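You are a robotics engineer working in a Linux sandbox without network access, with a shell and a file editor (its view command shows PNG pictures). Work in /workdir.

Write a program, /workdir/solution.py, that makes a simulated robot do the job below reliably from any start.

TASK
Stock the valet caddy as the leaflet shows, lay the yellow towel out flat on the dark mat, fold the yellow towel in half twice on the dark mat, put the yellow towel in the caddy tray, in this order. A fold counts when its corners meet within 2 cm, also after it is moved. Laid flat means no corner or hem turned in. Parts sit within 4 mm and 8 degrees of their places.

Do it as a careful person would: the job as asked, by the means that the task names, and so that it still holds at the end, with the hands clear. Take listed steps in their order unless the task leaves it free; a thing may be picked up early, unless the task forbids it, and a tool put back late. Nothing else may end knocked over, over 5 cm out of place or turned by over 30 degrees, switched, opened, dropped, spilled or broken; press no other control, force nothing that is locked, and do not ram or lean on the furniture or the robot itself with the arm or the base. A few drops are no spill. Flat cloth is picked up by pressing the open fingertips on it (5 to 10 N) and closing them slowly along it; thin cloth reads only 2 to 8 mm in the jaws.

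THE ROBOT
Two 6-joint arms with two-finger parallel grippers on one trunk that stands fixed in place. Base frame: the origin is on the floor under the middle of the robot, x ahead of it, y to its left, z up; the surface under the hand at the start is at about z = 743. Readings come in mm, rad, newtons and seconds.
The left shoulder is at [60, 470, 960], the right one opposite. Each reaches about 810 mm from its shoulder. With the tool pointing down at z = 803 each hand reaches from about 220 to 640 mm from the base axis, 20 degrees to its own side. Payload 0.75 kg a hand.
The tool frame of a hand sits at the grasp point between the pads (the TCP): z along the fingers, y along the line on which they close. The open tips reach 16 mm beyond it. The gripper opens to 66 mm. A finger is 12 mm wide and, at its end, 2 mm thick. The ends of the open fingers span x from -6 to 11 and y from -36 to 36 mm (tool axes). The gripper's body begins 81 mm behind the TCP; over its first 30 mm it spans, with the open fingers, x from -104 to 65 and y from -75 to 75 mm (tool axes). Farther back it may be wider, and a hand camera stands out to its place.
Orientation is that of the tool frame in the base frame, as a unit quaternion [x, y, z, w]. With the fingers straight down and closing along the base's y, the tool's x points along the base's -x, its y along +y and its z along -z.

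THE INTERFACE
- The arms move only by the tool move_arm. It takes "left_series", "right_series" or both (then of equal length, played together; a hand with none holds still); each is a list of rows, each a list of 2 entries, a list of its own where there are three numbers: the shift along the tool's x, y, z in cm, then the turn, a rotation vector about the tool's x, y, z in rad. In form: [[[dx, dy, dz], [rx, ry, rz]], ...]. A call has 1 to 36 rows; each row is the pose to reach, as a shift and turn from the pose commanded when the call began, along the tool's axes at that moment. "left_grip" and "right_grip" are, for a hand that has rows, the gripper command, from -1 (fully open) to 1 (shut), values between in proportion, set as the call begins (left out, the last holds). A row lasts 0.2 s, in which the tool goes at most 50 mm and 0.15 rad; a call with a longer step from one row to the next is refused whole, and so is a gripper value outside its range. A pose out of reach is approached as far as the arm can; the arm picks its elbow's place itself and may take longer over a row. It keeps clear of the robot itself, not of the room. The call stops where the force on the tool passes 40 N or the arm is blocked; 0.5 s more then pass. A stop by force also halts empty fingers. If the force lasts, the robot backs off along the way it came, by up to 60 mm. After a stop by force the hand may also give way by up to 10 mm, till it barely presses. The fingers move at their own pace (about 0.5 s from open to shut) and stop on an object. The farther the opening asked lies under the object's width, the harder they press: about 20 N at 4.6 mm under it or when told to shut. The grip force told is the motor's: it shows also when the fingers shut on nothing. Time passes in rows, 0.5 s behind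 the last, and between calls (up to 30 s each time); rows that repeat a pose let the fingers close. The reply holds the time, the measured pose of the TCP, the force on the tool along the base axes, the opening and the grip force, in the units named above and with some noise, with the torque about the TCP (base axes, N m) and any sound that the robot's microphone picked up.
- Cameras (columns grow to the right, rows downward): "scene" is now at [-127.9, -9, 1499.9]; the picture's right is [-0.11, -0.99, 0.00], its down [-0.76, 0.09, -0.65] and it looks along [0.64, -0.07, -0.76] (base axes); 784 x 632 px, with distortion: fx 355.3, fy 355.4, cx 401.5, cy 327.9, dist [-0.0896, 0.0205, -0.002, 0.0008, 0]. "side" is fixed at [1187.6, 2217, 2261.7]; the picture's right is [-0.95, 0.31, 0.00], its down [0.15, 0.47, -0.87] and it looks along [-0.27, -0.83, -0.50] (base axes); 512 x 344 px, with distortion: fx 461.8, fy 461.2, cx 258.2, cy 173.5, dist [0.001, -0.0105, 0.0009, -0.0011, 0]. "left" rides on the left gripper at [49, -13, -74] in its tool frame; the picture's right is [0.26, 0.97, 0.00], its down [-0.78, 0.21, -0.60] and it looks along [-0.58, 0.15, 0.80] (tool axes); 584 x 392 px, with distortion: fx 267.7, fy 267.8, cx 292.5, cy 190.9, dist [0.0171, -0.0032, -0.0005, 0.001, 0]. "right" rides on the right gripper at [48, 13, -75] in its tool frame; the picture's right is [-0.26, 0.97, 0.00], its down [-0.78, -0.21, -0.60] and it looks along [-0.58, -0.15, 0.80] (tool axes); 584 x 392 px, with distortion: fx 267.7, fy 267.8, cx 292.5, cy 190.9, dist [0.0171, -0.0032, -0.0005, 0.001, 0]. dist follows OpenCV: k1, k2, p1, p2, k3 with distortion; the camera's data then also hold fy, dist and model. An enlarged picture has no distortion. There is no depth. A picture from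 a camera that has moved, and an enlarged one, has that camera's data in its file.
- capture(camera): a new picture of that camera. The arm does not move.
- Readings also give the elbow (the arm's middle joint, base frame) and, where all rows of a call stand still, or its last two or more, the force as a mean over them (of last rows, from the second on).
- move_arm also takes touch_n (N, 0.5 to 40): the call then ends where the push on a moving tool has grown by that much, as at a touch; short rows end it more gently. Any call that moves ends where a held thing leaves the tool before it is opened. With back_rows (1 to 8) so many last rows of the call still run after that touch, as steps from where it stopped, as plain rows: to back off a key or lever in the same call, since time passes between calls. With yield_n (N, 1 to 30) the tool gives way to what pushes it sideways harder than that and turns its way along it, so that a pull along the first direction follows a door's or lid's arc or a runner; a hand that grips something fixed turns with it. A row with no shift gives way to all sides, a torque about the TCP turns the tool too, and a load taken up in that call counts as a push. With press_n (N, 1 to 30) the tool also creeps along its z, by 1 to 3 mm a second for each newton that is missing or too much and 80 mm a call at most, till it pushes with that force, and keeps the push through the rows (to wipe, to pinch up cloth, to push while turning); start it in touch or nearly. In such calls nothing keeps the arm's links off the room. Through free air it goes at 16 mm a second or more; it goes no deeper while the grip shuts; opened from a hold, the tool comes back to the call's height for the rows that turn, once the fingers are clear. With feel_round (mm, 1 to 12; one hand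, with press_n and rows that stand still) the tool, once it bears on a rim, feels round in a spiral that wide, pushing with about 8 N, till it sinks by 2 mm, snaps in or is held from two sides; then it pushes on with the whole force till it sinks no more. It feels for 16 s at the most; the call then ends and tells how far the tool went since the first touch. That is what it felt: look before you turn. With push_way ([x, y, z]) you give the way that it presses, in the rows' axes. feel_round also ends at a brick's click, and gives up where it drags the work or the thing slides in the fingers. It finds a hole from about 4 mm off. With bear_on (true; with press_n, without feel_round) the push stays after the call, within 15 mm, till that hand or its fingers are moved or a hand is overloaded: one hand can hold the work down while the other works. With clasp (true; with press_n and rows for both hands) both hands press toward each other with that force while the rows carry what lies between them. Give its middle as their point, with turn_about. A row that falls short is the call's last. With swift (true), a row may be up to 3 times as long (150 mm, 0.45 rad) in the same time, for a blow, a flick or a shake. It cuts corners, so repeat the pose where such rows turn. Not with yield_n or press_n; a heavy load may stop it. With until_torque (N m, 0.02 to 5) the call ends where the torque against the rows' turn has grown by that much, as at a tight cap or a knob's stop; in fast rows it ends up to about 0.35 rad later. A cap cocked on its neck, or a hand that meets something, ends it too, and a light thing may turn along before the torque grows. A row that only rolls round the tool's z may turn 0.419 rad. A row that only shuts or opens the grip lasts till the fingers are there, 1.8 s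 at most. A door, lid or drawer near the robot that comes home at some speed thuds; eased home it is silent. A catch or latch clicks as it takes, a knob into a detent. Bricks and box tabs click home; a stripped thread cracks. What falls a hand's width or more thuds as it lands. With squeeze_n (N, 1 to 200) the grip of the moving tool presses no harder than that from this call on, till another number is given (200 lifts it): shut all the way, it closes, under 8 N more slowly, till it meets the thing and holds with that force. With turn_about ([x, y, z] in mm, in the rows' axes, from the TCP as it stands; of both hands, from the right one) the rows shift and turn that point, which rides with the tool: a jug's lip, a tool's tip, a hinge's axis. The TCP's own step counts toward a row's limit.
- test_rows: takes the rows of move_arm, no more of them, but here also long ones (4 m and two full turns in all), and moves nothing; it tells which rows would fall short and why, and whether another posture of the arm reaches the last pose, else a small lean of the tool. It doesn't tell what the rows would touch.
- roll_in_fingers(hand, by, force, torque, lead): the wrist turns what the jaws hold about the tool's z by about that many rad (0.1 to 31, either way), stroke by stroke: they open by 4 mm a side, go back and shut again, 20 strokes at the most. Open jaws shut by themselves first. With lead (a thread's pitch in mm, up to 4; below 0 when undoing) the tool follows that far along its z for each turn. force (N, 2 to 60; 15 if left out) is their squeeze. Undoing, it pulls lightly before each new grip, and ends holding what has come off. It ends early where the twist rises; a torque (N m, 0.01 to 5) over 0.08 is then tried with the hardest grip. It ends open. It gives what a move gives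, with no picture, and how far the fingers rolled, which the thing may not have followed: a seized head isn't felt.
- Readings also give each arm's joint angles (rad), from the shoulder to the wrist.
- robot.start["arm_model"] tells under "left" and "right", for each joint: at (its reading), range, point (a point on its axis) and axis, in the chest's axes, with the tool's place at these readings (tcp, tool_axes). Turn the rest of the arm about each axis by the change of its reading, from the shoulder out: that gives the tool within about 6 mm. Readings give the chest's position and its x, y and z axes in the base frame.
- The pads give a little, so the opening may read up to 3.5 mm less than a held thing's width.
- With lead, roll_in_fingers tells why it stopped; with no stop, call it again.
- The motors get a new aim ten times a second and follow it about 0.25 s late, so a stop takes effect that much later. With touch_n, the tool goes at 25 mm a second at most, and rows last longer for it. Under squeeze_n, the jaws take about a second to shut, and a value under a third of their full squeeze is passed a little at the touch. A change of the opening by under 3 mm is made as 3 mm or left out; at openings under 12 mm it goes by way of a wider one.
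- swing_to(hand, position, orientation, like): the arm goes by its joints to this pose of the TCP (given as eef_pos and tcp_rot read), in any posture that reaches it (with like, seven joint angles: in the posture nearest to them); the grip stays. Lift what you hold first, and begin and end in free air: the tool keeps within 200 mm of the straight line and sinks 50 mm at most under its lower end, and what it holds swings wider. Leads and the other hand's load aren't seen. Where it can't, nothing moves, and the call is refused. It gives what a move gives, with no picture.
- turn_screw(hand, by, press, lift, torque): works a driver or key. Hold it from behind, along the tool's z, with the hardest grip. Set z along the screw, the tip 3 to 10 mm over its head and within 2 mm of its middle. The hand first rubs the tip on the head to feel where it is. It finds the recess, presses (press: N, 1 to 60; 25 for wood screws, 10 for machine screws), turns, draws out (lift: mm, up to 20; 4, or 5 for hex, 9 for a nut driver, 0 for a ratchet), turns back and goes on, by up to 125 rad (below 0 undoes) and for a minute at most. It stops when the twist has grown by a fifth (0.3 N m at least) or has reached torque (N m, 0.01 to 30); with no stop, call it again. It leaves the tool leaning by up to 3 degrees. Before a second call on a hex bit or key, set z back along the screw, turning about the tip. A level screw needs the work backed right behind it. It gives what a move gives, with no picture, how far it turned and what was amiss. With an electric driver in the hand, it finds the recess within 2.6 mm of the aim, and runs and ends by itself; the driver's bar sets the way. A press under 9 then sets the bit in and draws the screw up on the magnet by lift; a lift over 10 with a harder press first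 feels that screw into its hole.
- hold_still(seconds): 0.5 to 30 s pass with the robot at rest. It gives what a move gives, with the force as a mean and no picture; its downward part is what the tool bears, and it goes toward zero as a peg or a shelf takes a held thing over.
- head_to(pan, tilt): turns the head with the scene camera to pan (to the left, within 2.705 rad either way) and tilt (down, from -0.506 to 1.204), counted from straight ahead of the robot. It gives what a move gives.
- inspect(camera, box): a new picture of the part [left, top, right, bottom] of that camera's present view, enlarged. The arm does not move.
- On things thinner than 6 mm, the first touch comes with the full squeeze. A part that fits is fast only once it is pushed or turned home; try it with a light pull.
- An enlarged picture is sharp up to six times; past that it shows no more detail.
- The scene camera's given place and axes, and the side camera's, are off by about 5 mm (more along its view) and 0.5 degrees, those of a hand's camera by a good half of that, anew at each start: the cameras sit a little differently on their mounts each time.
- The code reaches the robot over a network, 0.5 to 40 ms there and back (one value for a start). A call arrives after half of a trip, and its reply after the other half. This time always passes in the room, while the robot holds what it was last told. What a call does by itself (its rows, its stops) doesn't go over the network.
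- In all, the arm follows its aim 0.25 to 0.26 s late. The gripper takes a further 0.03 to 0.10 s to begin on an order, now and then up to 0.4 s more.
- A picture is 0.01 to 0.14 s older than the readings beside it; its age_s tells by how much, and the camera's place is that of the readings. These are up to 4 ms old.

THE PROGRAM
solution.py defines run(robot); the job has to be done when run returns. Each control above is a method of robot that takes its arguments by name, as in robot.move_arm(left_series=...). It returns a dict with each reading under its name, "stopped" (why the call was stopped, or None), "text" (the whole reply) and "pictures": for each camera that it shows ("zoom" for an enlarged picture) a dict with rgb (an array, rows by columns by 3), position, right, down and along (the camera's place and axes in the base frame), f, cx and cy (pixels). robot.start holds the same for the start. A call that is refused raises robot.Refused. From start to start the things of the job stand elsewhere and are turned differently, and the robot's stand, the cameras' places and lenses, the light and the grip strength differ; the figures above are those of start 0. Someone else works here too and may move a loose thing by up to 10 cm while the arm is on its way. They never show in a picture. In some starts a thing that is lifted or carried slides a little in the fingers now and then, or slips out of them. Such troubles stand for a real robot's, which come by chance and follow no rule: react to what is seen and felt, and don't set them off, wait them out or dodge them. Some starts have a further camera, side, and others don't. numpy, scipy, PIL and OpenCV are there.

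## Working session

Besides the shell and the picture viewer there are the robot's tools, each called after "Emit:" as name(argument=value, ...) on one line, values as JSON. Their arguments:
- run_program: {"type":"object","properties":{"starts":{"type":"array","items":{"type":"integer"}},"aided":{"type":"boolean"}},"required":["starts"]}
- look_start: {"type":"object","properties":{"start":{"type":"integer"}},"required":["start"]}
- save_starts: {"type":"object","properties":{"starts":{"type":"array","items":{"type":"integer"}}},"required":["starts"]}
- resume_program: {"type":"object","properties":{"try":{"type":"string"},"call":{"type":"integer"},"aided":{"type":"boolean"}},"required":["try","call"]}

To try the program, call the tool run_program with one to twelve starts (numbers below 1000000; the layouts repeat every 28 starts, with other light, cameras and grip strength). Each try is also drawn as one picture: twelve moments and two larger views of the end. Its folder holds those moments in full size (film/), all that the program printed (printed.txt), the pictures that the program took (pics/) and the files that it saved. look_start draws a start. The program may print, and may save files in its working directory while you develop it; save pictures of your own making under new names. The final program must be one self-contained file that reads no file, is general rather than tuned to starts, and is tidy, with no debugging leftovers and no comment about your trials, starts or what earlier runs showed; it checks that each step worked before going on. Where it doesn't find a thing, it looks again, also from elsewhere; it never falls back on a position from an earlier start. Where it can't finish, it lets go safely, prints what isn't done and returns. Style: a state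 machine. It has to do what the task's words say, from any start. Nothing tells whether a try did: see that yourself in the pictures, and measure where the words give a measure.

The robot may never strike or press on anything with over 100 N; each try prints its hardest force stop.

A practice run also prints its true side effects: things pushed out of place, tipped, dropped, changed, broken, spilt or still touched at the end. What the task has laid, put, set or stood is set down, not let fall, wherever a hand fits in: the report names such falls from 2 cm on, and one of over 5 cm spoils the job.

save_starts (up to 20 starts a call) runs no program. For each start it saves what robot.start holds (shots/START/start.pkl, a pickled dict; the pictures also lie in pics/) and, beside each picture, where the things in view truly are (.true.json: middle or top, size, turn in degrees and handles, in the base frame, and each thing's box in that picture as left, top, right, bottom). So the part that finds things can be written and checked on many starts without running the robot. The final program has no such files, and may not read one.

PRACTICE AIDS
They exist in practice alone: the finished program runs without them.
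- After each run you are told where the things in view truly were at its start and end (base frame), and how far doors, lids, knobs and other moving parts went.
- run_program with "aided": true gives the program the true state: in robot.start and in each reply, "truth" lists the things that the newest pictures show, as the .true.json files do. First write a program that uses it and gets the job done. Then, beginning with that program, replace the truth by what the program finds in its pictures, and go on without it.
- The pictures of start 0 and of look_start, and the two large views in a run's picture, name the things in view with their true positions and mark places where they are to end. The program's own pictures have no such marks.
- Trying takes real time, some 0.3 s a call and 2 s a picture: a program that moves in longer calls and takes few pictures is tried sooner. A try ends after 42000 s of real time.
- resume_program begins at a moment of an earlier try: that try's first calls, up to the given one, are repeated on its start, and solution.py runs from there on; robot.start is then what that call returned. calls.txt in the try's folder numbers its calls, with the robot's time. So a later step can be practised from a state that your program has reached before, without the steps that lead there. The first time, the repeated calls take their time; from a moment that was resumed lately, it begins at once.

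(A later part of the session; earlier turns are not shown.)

```bash
cd /workdir && wc -l src/* && cat src/90_towel_job.py
```

```text
    32 src/00_head.py
   179 src/10_geometry.py
   332 src/20_arm.py
   140 src/30_calibration.py
   293 src/40_kit.py
   238 src/50_handling.py
   218 src/60_towel.py
   211 src/70_cloth.py
   227 src/80_stock.py
   413 src/90_towel_job.py
  2283 total
EASY_REACH = np.array([400.0, 0.0])         # both hands reach all of a towel that lies here
FOLDED_X = 305.0                            # the near edge of the folded towel
WHOLE, HALF = SIDE + 2 * FRINGE, SIDE / 2 + 2 * FRINGE
FAR_LEFT, NEAR_LEFT, NEAR_RIGHT, FAR_RIGHT = range(4)


@dataclass
class Hold:
    """By which corner a hand is to take a hem, and with what yaw and tilt."""
    corner: int
    yaw: float
    tilt: float = 0.0


class Job(Stocking):
    """The further states, which spread, fold and stow the towel."""

    def __init__(self, robot):
        super().__init__(robot)
        self.towel = None       # its outline as last seen
        self.left_at = None     # where it was last put down
        self.let_go_at = None   # where a hand last gave it up
        self.turns = {}         # for each hand that holds a corner, the yaw at which to lay it
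        self.spreads = 0        # how often it has been spread since it was opened out
        self.smoothed = False

    @property
    def own_arm(self):
        """The arm on whose side the mat lies."""
        return self.rig.left if self.mat.origin[1] > 15 else self.rig.right

    def on_mat_near(self, spot, size=SIDE):
        """The point nearest to a spot at which a square of cloth lies well on the mat."""
        play = MAT_HALF - size / 2 - 16
        return np.clip(spot, self.mat.origin - play, self.mat.origin + play)

    def on_mat(self, outline):
        return bool(np.all(np.abs(self.mat.local(outline.border)) < MAT_HALF + FRINGE))

    def seek_towel(self):
        spots = [self.left_at] * (self.left_at is not None) + list(self.mat.world([[100, 370], [0, 0], [0, -400]]))
        for spot in spots:
            self.towel = scan(self.rig, self.rig.arms, spot, 430 if self.towel else 330)
            if len(self.towel.border):
                self.left_at = self.towel.middle
                return self.towel
        raise Trouble("the towel is not to be seen")

    def find_towel(self):
        """Looks at the towel and decides what it needs next."""
        outline = self.seek_towel()
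        towel('scan')  # dev
        if abs(outline.box()[0].yaw) > 0.5 or not outline.measures(WHOLE, 90, 25, 90):
            return State.DRAW_OUT
        if self.on_mat(outline) and length(outline.middle - self.on_mat_near(EASY_REACH)) < 40:
            if self.spreads and not self.smoothed: return State.SMOOTH  # dev
            if outline.measures(WHOLE, 14, 10, 10) and (self.spreads >= 2 or VARIANT(self) % 2):
                return State.FOLD_ONCE
            if self.spreads >= 2 and outline.measures(WHOLE, 30, 15, 30): return State.FOLD_ONCE  # dev
        return State.SPREAD if self.spreads < 3 and self.best_hem() else State.DRAW_OUT

    def corner_pinch(self, arm, corner, inward, along, turn, laid_yaw):
        """The place at which to pinch near a corner, so that the hand has about the laid yaw
        once it has made a turn."""
        middle = beside_corner(corner, inward, along)
        return pinch_place(arm, middle, inward, self.level_at(middle) + 1.5, laid_yaw - turn)

    def draw_out(self):
        """Hangs the towel from its best corner and draws it out along the bench."""
        rig, (left, right) = self.rig, self.rig.arms
        inner = self.towel.middle if self.let_go_at is None else self.let_go_at
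        for corner in sorted(self.towel.corners(), key=lambda corner: corner.flaw - length(corner.point - inner) / 40):
            along, inward = sorted(corner.ways, key=lambda way: way @ across(corner.inward))
            turn = wrap(-math.pi / 4 - bearing(inward))
            place = self.corner_pinch(left, corner.point, inward, along, turn, -0.7 * math.pi)
            if place and clearance(place, PINCH_OPENING, self.standing()) > 0:
                break
        else:
            return self.fetch()
        trace('corner', corner.point, corner.flaw, corner.parts, corner.runs, place.yaw, turn)  # dev
        rig.rest(right)
        self.let_go_at = place.tip[:2]
        if not pinch(rig, left, place):
            raise Trouble("the fingers did not catch the towel")
        drop = math.sqrt(2) * SIDE - 40
        start = np.array([max(self.mat.origin[0] - 120, 325), max(self.mat.origin[1] - 170, -160)])
        yaw = min(place.yaw + turn + 2 * math.pi * np.arange(-1, 2), key=lambda yaw: abs(yaw + 0.7))
        self.left_at, self.let_go_at = np.array([start[0], 180.0]), None
        lead(rig, {left: [at(place.tip[:2] + 50 * corner.inward, MAT_Z + drop + 25)]}, speed=160)
        lead(rig, {left: [at(start, MAT_Z + drop + 25)]}, {left: yaw}, pause=4)
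        lead(rig, {left: [[start[0], y, MAT_Z + z] for y, z in ((start[1] + 100, drop - 40), (290, 50), (350, 25))]})
        towel('kite')  # dev
        return State.DOUBLE

    def fetch(self):
        """Brings a towel that the left hand does not reach to the middle."""
        arm, middle = self.rig.right, self.towel.middle
        self.rig.rest(self.rig.left)
        places = [pinch_place(arm, middle, across(heading(yaw)), CLOTH_Z + 8, yaw)
                  for yaw in arm.azimuth(middle) + np.arange(-2.4, 2.5, 0.4)]
        if not pinch(self.rig, arm, max(filter(None, places), default=None,
                                        key=lambda place: clearance(place, PINCH_OPENING, self.standing()))):
            raise Trouble("the fingers did not catch the towel")
        self.lay_down([arm])
        return State.FIND_TOWEL

    def double(self):
        """Takes the towel's trailing corner with the other hand and lays the towel down
        doubled, so that a corner next to the first one stands out on top."""
        rig, (left, right) = self.rig, self.rig.arms
        held = left.place.tip[:2]
        outline = glance(rig, right, held - 1.15 * SIDE * LEFTWARD)
        tip = outline.border[length(outline.border - held).argmax()]
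        near = outline.border[length(outline.border - tip) < 80]
        inward = unit(unit(near - tip).sum(0))
        trace('tip', tip, length(tip - held), inward, [(c.point, c.flaw, c.runs) for c in outline.corners()[:1]])  # dev
        if length(tip - held) < 1.05 * SIDE:
            raise Trouble("the towel is not held by a corner")
        for middle, way in ((tip + 56 * inward - 13 * across(inward), inward), (tip + 35 * inward, across(inward))):
            if pinch(rig, right, pinch_place(right, middle, way, self.level_at(middle) + 1.5, 0.3)):
                break
        else:
            raise Trouble("the fingers did not catch the towel")
        drop, width = 0.72 * SIDE, span(rig) - 2
        end = np.array([DECK_X + drop + 125, max(self.mat.origin[1] + 55, -90)])
        track = laying(end, AHEAD, drop, 70.0, 24.0)
        lifted = at(between_hands(rig) - 50 * LEFTWARD, track[0, 2])
        self.left_at = end - 80 * AHEAD
        lead(rig, abreast(rig, [lifted, track[0] + [45, 10, 0]], width),
             {right: right.place.yaw + wrap(math.pi / 2 - bearing(inward))})
        width = stretch(rig, 365.0)
        lead(rig, abreast(rig, track[:1], width), pause=3)
        towel('hang1')  # dev
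        lead(rig, abreast(rig, track[1:], width), speed=110)
        unpinch(rig, {right: -LEFTWARD})
        towel('triangle')  # dev
        return State.TAKE_SECOND

    def take_second(self):
        """Takes the corner next to the one that the left hand holds."""
        rig, (left, right) = self.rig, self.rig.arms
        held = left.place.tip[:2]
        outline = glance(rig, right, held - [0.65 * SIDE, 0.65 * SIDE])
        corners = [corner for corner in outline.corners() if 0.72 < length(corner.point - held) / SIDE < 1.06]
        trace('second', [(c.point, c.flaw, c.runs, length(c.point - held)) for c in corners[:2]])  # dev
        if not corners or corners[0].flaw > 8:
            raise Trouble("no second corner of the towel stands out")
        corner = corners[0]
        along, inward = sorted(corner.ways, key=lambda way: -way @ (held - corner.point))
        turn = -bearing(inward)
        place = self.corner_pinch(right, corner.point, inward, along, turn, math.pi / 2)
        if not pinch(rig, right, place):
            raise Trouble("the fingers did not catch the towel")
        self.turns = {left: left.place.yaw + math.pi / 4, right: place.yaw + turn}
        return State.OPEN_OUT

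    def open_out(self):
        """Lifts the towel by the two corners and lays it out where both hands reach its far hem."""
        rig, middle = self.rig, EASY_REACH
        track = laying(middle - (SIDE / 2 - 54) * AHEAD, -AHEAD, SIDE - 60, 60.0, 22.0)
        top, width = track[0, 2], min(span(rig), SIDE - 2 * HEM_INSET - 20)
        way = unit((rig.left.place.tip - rig.right.place.tip)[:2])
        self.left_at, self.spreads, self.smoothed = middle, 0, False
        lead(rig, abreast(rig, [at(between_hands(rig) + 60 * AHEAD, top)], width, way))
        lead(rig, abreast(rig, [at(middle, top)], width), self.turns)
        width = stretch(rig, SIDE - HEM_INSET)
        lead(rig, abreast(rig, track[:1], width), pause=4)
        towel('hang2')  # dev
        lead(rig, abreast(rig, track[1:], width), speed=110)
        towel('laid2'); trace('span', span(rig), width)  # dev
        unpinch(rig, {arm: -AHEAD + 0.2 * arm.side * LEFTWARD for arm in rig.arms})
        return State.FIND_TOWEL

    def scoop_places(self, holds, layers):
        """For each hand its corner and the place at which to scoop the hem up, and the way inward."""
        corners, inward = self.towel.hem(*(hold.corner for hold in holds.values()))
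        plan = {}
        for (arm, hold), corner, other in zip(holds.items(), corners, corners[::-1]):
            held = corner + (FRINGE + HEM_GRASP) * inward + HEM_INSET * unit(other - corner)
            plan[arm] = corner, scoop_place(arm, held, inward, self.level_at(held), layers, hold.yaw, hold.tilt)
        return plan, inward

    def take_hem(self, holds, layers):
        """Scoops a hem up near its corners. Returns the way from it into the towel, and how far
        each hand holds it from its corner, along that way and to the left of it."""
        rig, offsets = self.rig, {}
        for arm in rig.arms:
            rig.rest(arm)
        for arm, hold in holds.items():
            for deeper in (0.0, 0.5, 1.0):
                plan, inward = self.scoop_places(holds, layers + deeper)
                corner, place = plan[arm]
                offsets[arm] = Frame(corner, bearing(inward)).local(scoop(rig, arm, place, inward))
                if has_cloth(arm, layers if hold.corner in (NEAR_LEFT, NEAR_RIGHT) else 1):
                    break
                let_lie(rig, {arm: -inward})
            else:
                raise Trouble("the fingers did not catch the towel's hem")
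        return inward, offsets

    def best_hem(self):
        """The holds for the near or the far hem, whichever lies better; None if neither will do."""
        options = []
        for numbers, side in (((NEAR_LEFT, NEAR_RIGHT), 1), ((FAR_LEFT, FAR_RIGHT), 3)):
            holds = {arm: Hold(number, -arm.side * math.pi / 2) for arm, number in zip(self.rig.arms, numbers)}
            flaw = self.towel.raggedness(numbers, SIDE / 2) + abs(self.towel.sides()[side] - WHOLE) / 2
            flaw += 10 * (side == 1 and self.spreads == 0)      # this one has just been pinched
            trace('hem', side, flaw)  # dev
            with suppress(Trouble):
                if flaw < 35 and all(place for _, place in self.scoop_places(holds, 1)[0].values()):
                    options.append((flaw, holds))
        return min(options, key=lambda option: option[0])[1] if options else None

    def spread(self):
        """Lifts the towel by its better hem and lays it out flat on the mat."""
        rig, middle = self.rig, self.on_mat_near(EASY_REACH)
        inward, _ = self.take_hem(self.best_hem(), 1)
        way = -np.sign(inward[0]) * AHEAD
        track = laying(middle + (SIDE / 2 - HEM_GRASP) * way, way, SIDE - HEM_GRASP, 50.0, 10.0)
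        track[:, 0] = track[:, 0].clip(DECK_X + 35, 640)
        self.left_at, self.spreads, self.smoothed = middle, self.spreads + 1, False
        self.way = way  # dev
        hoist(rig, inward, at([EASY_REACH[0], middle[1]], track[0, 2]), wrap(bearing(-way) - bearing(inward)))
        width = stretch(rig, SIDE - HEM_INSET)
        lead(rig, abreast(rig, track[:1], width), pause=4)
        towel('hang3'); trace('span', span(rig), width); scene(self.mat, 'p_hang', 900., (200, 220, 150))  # dev
        lead(rig, abreast(rig, track[1:], width), speed=110)
        towel('laid3'); trace('tips', *[arm.place.tip for arm in rig.arms], *[arm.place.lean for arm in rig.arms])  # dev
        let_lie(rig, {arm: way for arm in rig.arms})
        return State.FIND_TOWEL

    def smooth_corners(self, numbers, layers):
        """Strokes some of the corners of the towel's outline flat."""
        corners = self.towel.quad()
        for corner in corners[numbers]:
            outward = unit(np.sign(corner - corners.mean(0)))
            arm = self.rig.left if outward[1] > 0 else self.rig.right
            self.rig.rest(self.rig.other(arm))
            closeup(self.rig, arm, at(corner - 25 * outward, CLOTH_Z), 'rough')  # dev
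            smooth(self.rig, arm, corner, outward, MAT_Z + layers * LAYER)
            closeup(self.rig, arm, at(corner - 25 * outward, CLOTH_Z), 'smooth')  # dev

    def smooth(self):
        self.smoothed = True
        self.smooth_corners([FAR_LEFT, FAR_RIGHT] if self.way[0] > 0 else [NEAR_LEFT, NEAR_RIGHT], 1)
        return State.FIND_TOWEL

    def fold(self, holds, layers, y):
        """Lifts the towel by a hem, lays its lower half down away from the robot, and comes
        back to lay the held hem on the other one."""
        rig, hem, drop = self.rig, np.array([FOLDED_X, y]), SIDE - HEM_GRASP
        inward, offsets = self.take_hem(holds, layers)
        tilts = {arm: hold.tilt for arm, hold in holds.items()}
        track = laying(hem + (drop + 22) * AHEAD, AHEAD, drop, 70.0, 0.0)[:5]
        track[4] = at(hem + SIDE / 2 * AHEAD, MAT_Z + drop - SIDE / 2)
        self.left_at = hem + SIDE / 4 * AHEAD
        hoist(rig, inward, track[0] + [30 * layers, 0, 0], -bearing(inward), tilts)
        width = stretch(rig, SIDE - HEM_INSET) if layers == 1 else span(rig)
        lead(rig, abreast(rig, track[:1], width), tilts=tilts, speed=60, pause=3)
        trace('FOLD hung', fold_dist(towel('hangf')), span(rig), *offsets.values()); snap('p_hangf', track[0] - 140 * UP, (60, 190, 160))  # dev
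        lead(rig, abreast(rig, track[1:], width), tilts=tilts, speed=90, pause=3)
        towel('drawn'); snap('p_drawn', at(self.left_at, 790.), (120, 190, 50))  # dev
        goals = self.meeting_points(offsets, width)
        heights = {arm: MAT_Z + 5 + 2 * layers * LAYER + 8 * math.sin(tilt) for arm, tilt in tilts.items()}
        lead(rig, {arm: [at(goal + 14 * AHEAD, heights[arm] + 14), at(goal, heights[arm] + 4)] for arm, goal in goals.items()},
             tilts=tilts, speed=70, pause=2)
        for _ in range(2):
            rig.go({arm: arm.place.with_tip(at(goal, heights[arm])) for arm, goal in goals.items()}, speed=30, pause=2)
            trace('  placed', *[arm.place.tip - at(goal, heights[arm]) for arm, goal in goals.items()])  # dev
        towel('placed'); trace('tips', *[arm.place.tip for arm in holds], *[arm.place.lean for arm in holds])  # dev
        for arm in holds: jaws(rig, arm)  # dev
        let_lie(rig, {arm: -AHEAD for arm in holds})
        rig.go({arm: arm.within_reach(arm.place.at_height(HOVER_Z).shifted(at(60 * arm.side * LEFTWARD, 0.0))) for arm in holds})
        rig.rest(self.own_arm)
        self.seek_towel()
        trace('FOLD rough', fold_dist(towel('rough')))  # dev

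    def meeting_points(self, offsets, width):
        """Where the hands that hold a hem up have to bring it, as their cameras show the other hem."""
        rig = self.rig
        guesses = {arm: arm.place.tip[:2] - [SIDE / 2, offset[1]] for arm, offset in offsets.items()}
        middle = np.mean(list(guesses.values()), 0)
        views = [rig.look(arm) for arm in rig.arms]
        keep('scan', views, around=middle)  # dev
        outline = Outline(views, middle, 260)
        corners = {arm: outline.corner_near(guess, [AHEAD, -arm.side * LEFTWARD]) for arm, guess in guesses.items()}
        shifts = {arm: corner - guesses[arm] for arm, corner in corners.items() if corner is not None}
        trace('  meet', *[(arm.name, shift) for arm, shift in shifts.items()])  # dev
        if not shifts:
            raise Trouble("the towel's other hem is not to be seen")
        shift = np.mean(list(shifts.values()), 0)
        points = outline.edge_points()
        edge = fit_line(points[np.all(np.abs(points - middle - shift) < [15, width / 2 + 10], 1)])
        for arm in guesses.keys() - shifts.keys():
            corners[arm] = crossing(edge, (guesses[arm] + shift, AHEAD))
        left, right = (corners[arm] + offsets[arm] for arm in rig.arms)
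        excess = max(length(left - right) - width, 0.0) / 2 * LEFTWARD
        return {rig.left: left - excess, rig.right: right + excess}

    def fold_once(self):
        """Lays the near hem on the far one."""
        left, right = self.rig.arms
        y = self.on_mat_near(EASY_REACH + 65 * self.own_arm.side * LEFTWARD)[1]
        self.fold({left: Hold(NEAR_LEFT, math.pi / 2), right: Hold(NEAR_RIGHT, -math.pi / 2)}, 1, y)
        sides = np.tile([HALF, WHOLE], 2)
        if not self.towel.measures(sides, 30, 30, 40):
            raise Trouble("the first fold is not even")
        if VARIANT(self) // 2 % 2: trace('FOLD1', fold_dist(towel('fold1'))); return State.FOLD_AGAIN  # dev
        self.smooth_corners([NEAR_LEFT, NEAR_RIGHT], 2)
        self.seek_towel().measures(sides, 25, 25, 25)
        trace('FOLD1', fold_dist(towel('fold1')))  # dev
        return State.FOLD_AGAIN

    @property
    def stack(self):
        """The corner of the folded towel at which its own four corners lie."""
        return NEAR_LEFT if self.own_arm is self.rig.left else NEAR_RIGHT

    def fold_again(self):
        """Lays the end that both hands reach on the other one."""
        near, far = self.own_arm, self.rig.other(self.own_arm)
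        numbers = (NEAR_RIGHT, FAR_RIGHT) if near is self.rig.left else (NEAR_LEFT, FAR_LEFT)
        y = self.on_mat_near(EASY_REACH, SIDE / 2 + 20)[1]
        self.fold({near: Hold(numbers[0], 0.0, 0.65), far: Hold(numbers[1], 0.0)}, 2, y)
        if not self.towel.measures(HALF, 35, 35, 40):
            raise Trouble("the second fold is not even")
        self.smooth_corners([self.stack], 4)
        self.seek_towel().measures(HALF, 35, 35, 35)
        trace('FOLD2', fold_dist(towel('fold2')))  # dev
        return State.STOW

    def tray_landing(self, place, held, inward, drop):
        """The yaw, the way and the last point with which the right hand lays the folded towel
        squarely into the tray, if it takes it at a place."""
        arm, options = self.rig.right, []
        packet = Frame(self.towel.quad().mean(0), self.towel.box()[0].yaw)
        for quarters in range(-6, 7):
            laid = Frame(self.caddy.world(TRAY_MIDDLE), self.caddy.yaw + quarters * math.pi / 2)
            end, turn = laid.world(packet.local(held)), laid.yaw - packet.yaw
            way = -heading(bearing(inward) + turn)
            last = Place(at(end, TRAY_Z + TIP + 10), place.yaw + turn)
            if (way @ across(heading(self.caddy.yaw)) < 0 and arm.reaches(last, last.shifted(at(-drop * way, drop)))
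                    and clearance(last, SCOOP_OPENING, self.standing()) > 0):
                options.append((abs(last.yaw - arm.azimuth(end)), last.yaw, way, end))
        if not options:
            raise Trouble("the tray is out of reach")
        return min(options, key=lambda option: option[0])[1:]

    def stow(self):
        """Takes the folded towel by its four corners and lays it into the tray."""
        rig, arm = self.rig, self.rig.right
        rig.rest(rig.left)
        self.locate_caddy()
        corner = self.towel.hem(self.stack, NEAR_LEFT + NEAR_RIGHT - self.stack)[0][0]
        inward = unit(self.towel.quad().mean(0) - corner)
        kind = VARIANT(self) // 4 % 3  # dev
        trace('VARIANT stow', kind)  # dev
        if kind == 0:
            held = corner + 25 * inward
            place = pinch_place(arm, held, across(inward), MAT_Z, bearing(inward))
        else:
            grasp = 40.0 if kind == 1 else 52.0
            held = corner + (grasp + 4) * inward
            place = scoop_place(arm, held, inward, MAT_Z, 4, arm.azimuth(held), grasp=grasp)
        if place is None:
            raise Trouble("the folded towel is out of reach")
        drop = math.sqrt(2) * SIDE / 2 - length(held - corner)
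        yaw, way, end = self.tray_landing(place, held, inward, drop)
        pinch(rig, arm, place, FULL_OPENING) if kind == 0 else scoop(rig, arm, place, inward, grasp)
        trace('FOLD held', fold_dist(towel('held3')), arm.width)  # dev
        track = laying(end, way, drop, 0.0, 14.0)
        high = HOLE_Z + BOTTLE.height + drop + 20
        self.left_at = self.caddy.world(TRAY_MIDDLE)
        lead(rig, {arm: [at(held + 25 * inward, MAT_Z + 0.5 * drop), at(held + 0.4 * drop * inward, MAT_Z + drop),
                         at(held + 0.4 * drop * inward, high)]}, speed=90)
        trace('FOLD hung', fold_dist(towel('hang4')), arm.width); snap('p_hang3', arm.place.tip - 100 * UP, (120, 150, 120))  # dev
        lead(rig, {arm: [at(track[0], high)]}, {arm: yaw}, speed=100)
        lead(rig, {arm: track[:1]}, pause=3)
        snap('p_over', at(self.caddy.world(TRAY_MIDDLE), 830.0), (120, 120, 100))  # dev
        lead(rig, {arm: track[1:]}, speed=70)
        trace('FOLD in', fold_dist(towel('in')))  # dev
        let_lie(rig, {arm: 0.3 * way})
        return State.CHECK_TRAY

    def check_tray(self):
        rig = self.rig
        self.towel = scan(rig, [rig.right], self.left_at, 330)
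        c = towel('tray'); trace('TRAY', self.caddy.local(c) - TRAY_MIDDLE, fold_dist(c)); closeup(rig, rig.right, c.mean(0), 'tray')  # dev
        rig.rest(rig.right)
        if not self.towel.measures(HALF, 35, 35, 35):
            raise Trouble("the towel does not lie folded in the tray")
        return State.DONE

    def lay_down(self, holders):
        """Puts down the towel, however it hangs from the hands, where both reach it."""
        rig, drop = self.rig, SIDE if len(holders) == 2 else 1.3 * SIDE
        for arm in set(rig.arms) - set(holders):
            rig.rest(arm)
        width = min(span(rig), SIDE - 2 * HEM_INSET) * (len(holders) - 1)
        track = np.array([at(EASY_REACH + [x, 0], MAT_Z + z) for x, z in ((170, drop + 30), (150, 0.8 * drop), (-110, 15))])
        self.left_at, self.let_go_at = EASY_REACH, track[-1, :2]
        lead(rig, {arm: [at(arm.place.tip, track[0, 2]), *abreast(rig, track, width)[arm]] for arm in holders})
        let_lie(rig, {arm: -AHEAD for arm in holders})

    def let_go(self):
        """Puts down whatever the hands hold."""
        super().let_go()
        holders = [arm for arm in self.rig.arms if 0.5 < arm.width < 20]
        if any(arm.place.tip[2] > MAT_Z + 45 for arm in holders):
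            self.lay_down(holders)
        elif holders:
            self.let_go_at = holders[0].place.tip[:2]
            let_lie(self.rig, {arm: STILL for arm in holders})
```

```bash
cd /workdir && cat src/70_cloth.py
```

```text
# ---------------------------------------------------------------- handling the towel

PINCH_OPENING = 44.0
SCOOP_OPENING = 38.0
FLAP = 16.0             # the cloth that a pinch leaves beyond its outer fingertip
HEM_GRASP = 26.0        # so much of a hem is between the fingers that have scooped it up
HEM_INSET = 26.0        # and so far from its corner
LAYER = 1.9             # the cloth's thickness
PRESS = 6.0             # newtons
STILL = np.zeros(2)
AHEAD, LEFTWARD = np.eye(2)


def pinch_place(arm, middle, way, level, yaw, tilt=0.0, stroke=STILL, dip=0.0):
    """The place, with a yaw near the one given, at which the fingertips close along about a way
    on a point, and from which they can make a stroke. The hand leans along its heading by the
    tilt, or more, and along the way by the dip. None if out of reach."""
    azimuth = arm.azimuth(middle)
    yaws = azimuth + wrap(bearing(way) + np.array([0.5, -0.5]) * math.pi - azimuth)
    for square in sorted(yaws, key=lambda other: abs(other - yaw)):
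        outward = np.sign(math.cos(square - azimuth))
        for askew, lean in itertools.product((0.0, 0.15, -0.15, 0.3, -0.3), np.arange(tilt, 0.76, 0.05)):
            ahead = heading(square + askew)
            place = Place(np.zeros(3), square + askew, outward * lean * ahead + dip * (way @ across(ahead)) * across(ahead))
            place = standing_on(place, at(middle, level))
            if arm.reaches(place, place.shifted(at(stroke, 0.0)), place.shifted(at(6 * heading(azimuth), 25.0))):
                return place
    return None


def standing_on(place, point):
    """A place shifted so that the fingertips stand on a point with their lower corners."""
    return place.with_tip(point + 8 * abs(place.axes[2, 0]) * UP)


def beside_corner(point, inward, along_hem):
    """The middle of a pinch near a corner, which has both fingertips on the cloth."""
    return point + (FLAP + PINCH_OPENING / 2) * inward + HEM_INSET * along_hem


def land(rig, arm):
    """Presses the fingertips down until they sink no more."""
    for _ in range(4):
        before = arm.place.tip[2]
        rig.press({arm: STILL}, PRESS, rows=6)
        trace('  pressed', arm.place.tip, arm.force)  # dev
        if arm.force[2] > 5 and (arm.place.tip[2] > before - 0.7 or arm.place.tip[2] < CLOTH_Z + 1):
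            return


def press_down(rig, arm, place, opening):
    """Brings the fingertips down on a place until they press there."""
    if place is None:
        raise Trouble(f"the {arm.name} hand does not reach the towel")
    rig.travel(arm, arm.within_reach(place.shifted(55 * UP)), height=HOVER_Z, opening=opening, pause=1)
    rig.go({arm: place.shifted(32 * UP)}, speed=60, pause=2)
    for height in (20, 10, 3):
        if arm.place.tip[2] > place.tip[2] + height + 3:
            rig.move({arm: arm.place.with_tip(place.tip + height * UP)}, speed=40, pause=2)
        trace('  down', arm.place.tip - place.tip, (arm.place.lean - place.lean) * 1000)  # dev
    land(rig, arm)


def close_on(rig, arm, sweep=STILL):
    """Closes the pressing fingertips along the cloth and eases off."""
    rig.press({arm: sweep}, PRESS, rows=7, opening=0.0, squeeze_n=16)
    trace('  pinched', arm.place.tip, arm.width)  # dev
    rig.go({arm: arm.place.shifted(10 * UP)}, speed=50)
    jaws(rig, arm)  # dev


def has_cloth(arm, layers=1):
    """Whether a loop of so many layers is between the fingers."""
    return arm.width > 2.3 * layers - 1.4


def pinch(rig, arm, place, opening=PINCH_OPENING):
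    """Pinches up the top layer of cloth; tells whether it was caught."""
    press_down(rig, arm, place, opening)
    close_on(rig, arm)
    return has_cloth(arm)


def scoop_place(arm, held, inward, level, layers, yaw, tilt=0.0, grasp=HEM_GRASP):
    """The place at which one fingertip stands on some layers of cloth and the other beside them."""
    middle = held - (grasp + SCOOP_OPENING - HEM_GRASP) / 2 * inward
    return pinch_place(arm, middle, inward, level + layers * LAYER / 2, yaw, tilt, held - middle,
                       dip=(layers - 0.5) * LAYER / (grasp + 1))


def scoop(rig, arm, place, inward, grasp=HEM_GRASP):
    """Holds the cloth down with one fingertip while the other sweeps its edge up against it;
    returns the point that was held down."""
    press_down(rig, arm, place, grasp + SCOOP_OPENING - HEM_GRASP)
    closing = arm.place.axes[:2, 1]
    sweep = arm.width / 2 * closing * np.sign(closing @ inward)
    held = arm.place.tip[:2] + sweep
    close_on(rig, arm, 1.2 * sweep)
    trace('  scooped', held, arm.place.tip[:2] - held, arm.width)  # dev
    return held


def lift_off(rig, arms):
    rig.go({arm: arm.within_reach(arm.place.shifted(50 * UP)) for arm in arms}, speed=70)


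def smooth(rig, arm, corner, outward, level):
    """Strokes a corner flat: one fingertip holds the cloth down while the other slides out over it."""
    stroke = FULL_OPENING / 2 * outward
    place = pinch_place(arm, corner - FULL_OPENING * outward, outward, level, arm.azimuth(corner), stroke=stroke, dip=0.04)
    press_down(rig, arm, place, 0.0)
    for opening in np.linspace(0, FULL_OPENING, 6)[1:]:
        rig.press({arm: stroke / 5}, PRESS, rows=3, opening=opening)
        trace('  smooth', arm.place.tip - at(corner, 0.0), arm.width, arm.force)  # dev
    lift_off(rig, [arm])


def lead(rig, tracks, yaws=None, tilts=None, speed=130.0, pause=1):
    """Takes the fingertips that hold the towel through points, turning the hands evenly to
    their last yaws and tilts, and leaning them further only where their reach asks it."""
    tracks = {arm: np.vstack([arm.place.tip, points]) for arm, points in tracks.items()}
    legs = np.max([length(np.diff(points, axis=0)) for points in tracks.values()], 0) + 1e-3
    marks = np.r_[0, np.cumsum(legs)]
    stops = np.concatenate([np.linspace(a, b, math.ceil((b - a) / (0.2 * speed)) + 1)[1:]
                            for a, b in zip(marks, marks[1:])])
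    paths = {arm: [] for arm in tracks}
    for arm, points in tracks.items():
        start, tilt = arm.place, (tilts or {}).get(arm, 0.0)
        turn, extra = (yaws or {}).get(arm, start.yaw) - start.yaw, start.lean - tilt * heading(start.yaw)
        for share in stops / marks[-1]:
            tip = np.array([np.interp(share * marks[-1], marks, column) for column in points.T])
            yaw = start.yaw + share * turn
            place = Place(tip, yaw, tilt * heading(yaw) + (1 - share) * extra).with_tip(tip)
            paths[arm].append(arm.within_reach(place).with_tip(tip))
    rig.go(paths, speed=1.5 * speed, pause=pause)
    if any(arm.width < 0.5 for arm in tracks):
        raise Trouble("the towel slipped out of the fingers")


def unpinch(rig, outwards):
    """Lands the pinches, which hang low over the bench, backward so that their flaps trail
    outward; then opens the pressing fingers, which draws the pinched loops flat again."""
    paths = {}
    for arm, way in outwards.items():
        here = arm.place
        spot = here.tip[:2] - 12 * way
        place = pinch_place(arm, spot, across(heading(here.yaw)), CLOTH_Z + 6, here.yaw)
        paths[arm] = place if place and abs(place.yaw - here.yaw) < 1 else here.with_tip(at(spot, CLOTH_Z + 6))
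    rig.go(paths, speed=50, pause=1)
    for arm in outwards:
        land(rig, arm)
    for opening, slide in ((0.0, 18), (16.0, 9), (32.0, 9), (PINCH_OPENING + 6, 9)):
        rig.press({arm: slide * way for arm, way in outwards.items()}, PRESS, rows=4, opening=opening)
        trace('  unpinch', *[arm.place.tip for arm in outwards])  # dev
    lift_off(rig, outwards)


def let_lie(rig, outwards):
    """Opens the hands and draws each up and outward off the towel."""
    rig.stay(list(outwards), 3, opening=SCOOP_OPENING)
    rig.go({arm: arm.within_reach(arm.place.shifted(at(20 * way, 45.0))) for arm, way in outwards.items()}, speed=60)


def span(rig):
    return float(length(rig.left.place.tip - rig.right.place.tip))


def between_hands(rig):
    return (rig.left.place.tip[:2] + rig.right.place.tip[:2]) / 2


def abreast(rig, middles, width, way=LEFTWARD):
    """Tracks for both hands, a width apart about the middles, the left one along the way."""
    return {arm: np.asarray(middles) + arm.side * width / 2 * at(way, 0.0) for arm in rig.arms}


def hoist(rig, inward, goal, turn, tilts=None):
    """Lifts a hem that both hands hold till the towel hangs free, and turns it on the way to a point."""
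    width, way = span(rig) - 1, bearing(rig.left.place.tip - rig.right.place.tip)
    lifted = at(between_hands(rig) + 50 * inward, goal[2])
    lead(rig, abreast(rig, [lifted], width, heading(way)), tilts=tilts, speed=110)
    shares = np.linspace(0, 1, 7)[1:]
    ways = heading(way + shares * wrap(math.pi / 2 - way))
    lead(rig, abreast(rig, lifted + shares[:, None] * (goal - lifted), width, ways),
         {arm: arm.place.yaw + turn for arm in rig.arms}, tilts, speed=100, pause=3)


def stretch(rig, most):
    """Draws the right hand away from the left till the towel between them is just taut."""
    left, right = rig.arms
    way, pulls = unit(right.place.tip - left.place.tip), []
    while span(rig) < most:
        rig.go({right: right.within_reach(right.place.shifted(8 * way))}, speed=40, pause=1)
        pulls.append((left.force - right.force) @ way / 2)
        trace('  stretch', span(rig), pulls[-1])  # dev
        if pulls[-1] > min(pulls) + 3.0:
            break
    return span(rig) - 6


def laying(end, way, drop, slide, last_height):
    """The track along a way on which cloth that hangs by the drop below the fingertips is drawn
    out flat, while its low edge trails by the slide."""
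    curve = [(0.0, 0.0, 1.0), (0.0, 0.35, 1.0), (0.2, 0.7, 0.85), (0.5, 0.85, 0.68), (0.8, 0.9, 0.41),
             (0.94, 0.95, 0.21), (1.0, 1.0, 0.0)]
    track = np.array([at(end - ((1 - a) * drop + (1 - b) * slide) * way, MAT_Z + max(c * drop, last_height))
                      for a, b, c in curve])
    track[0, 2] += 35
    return track
```

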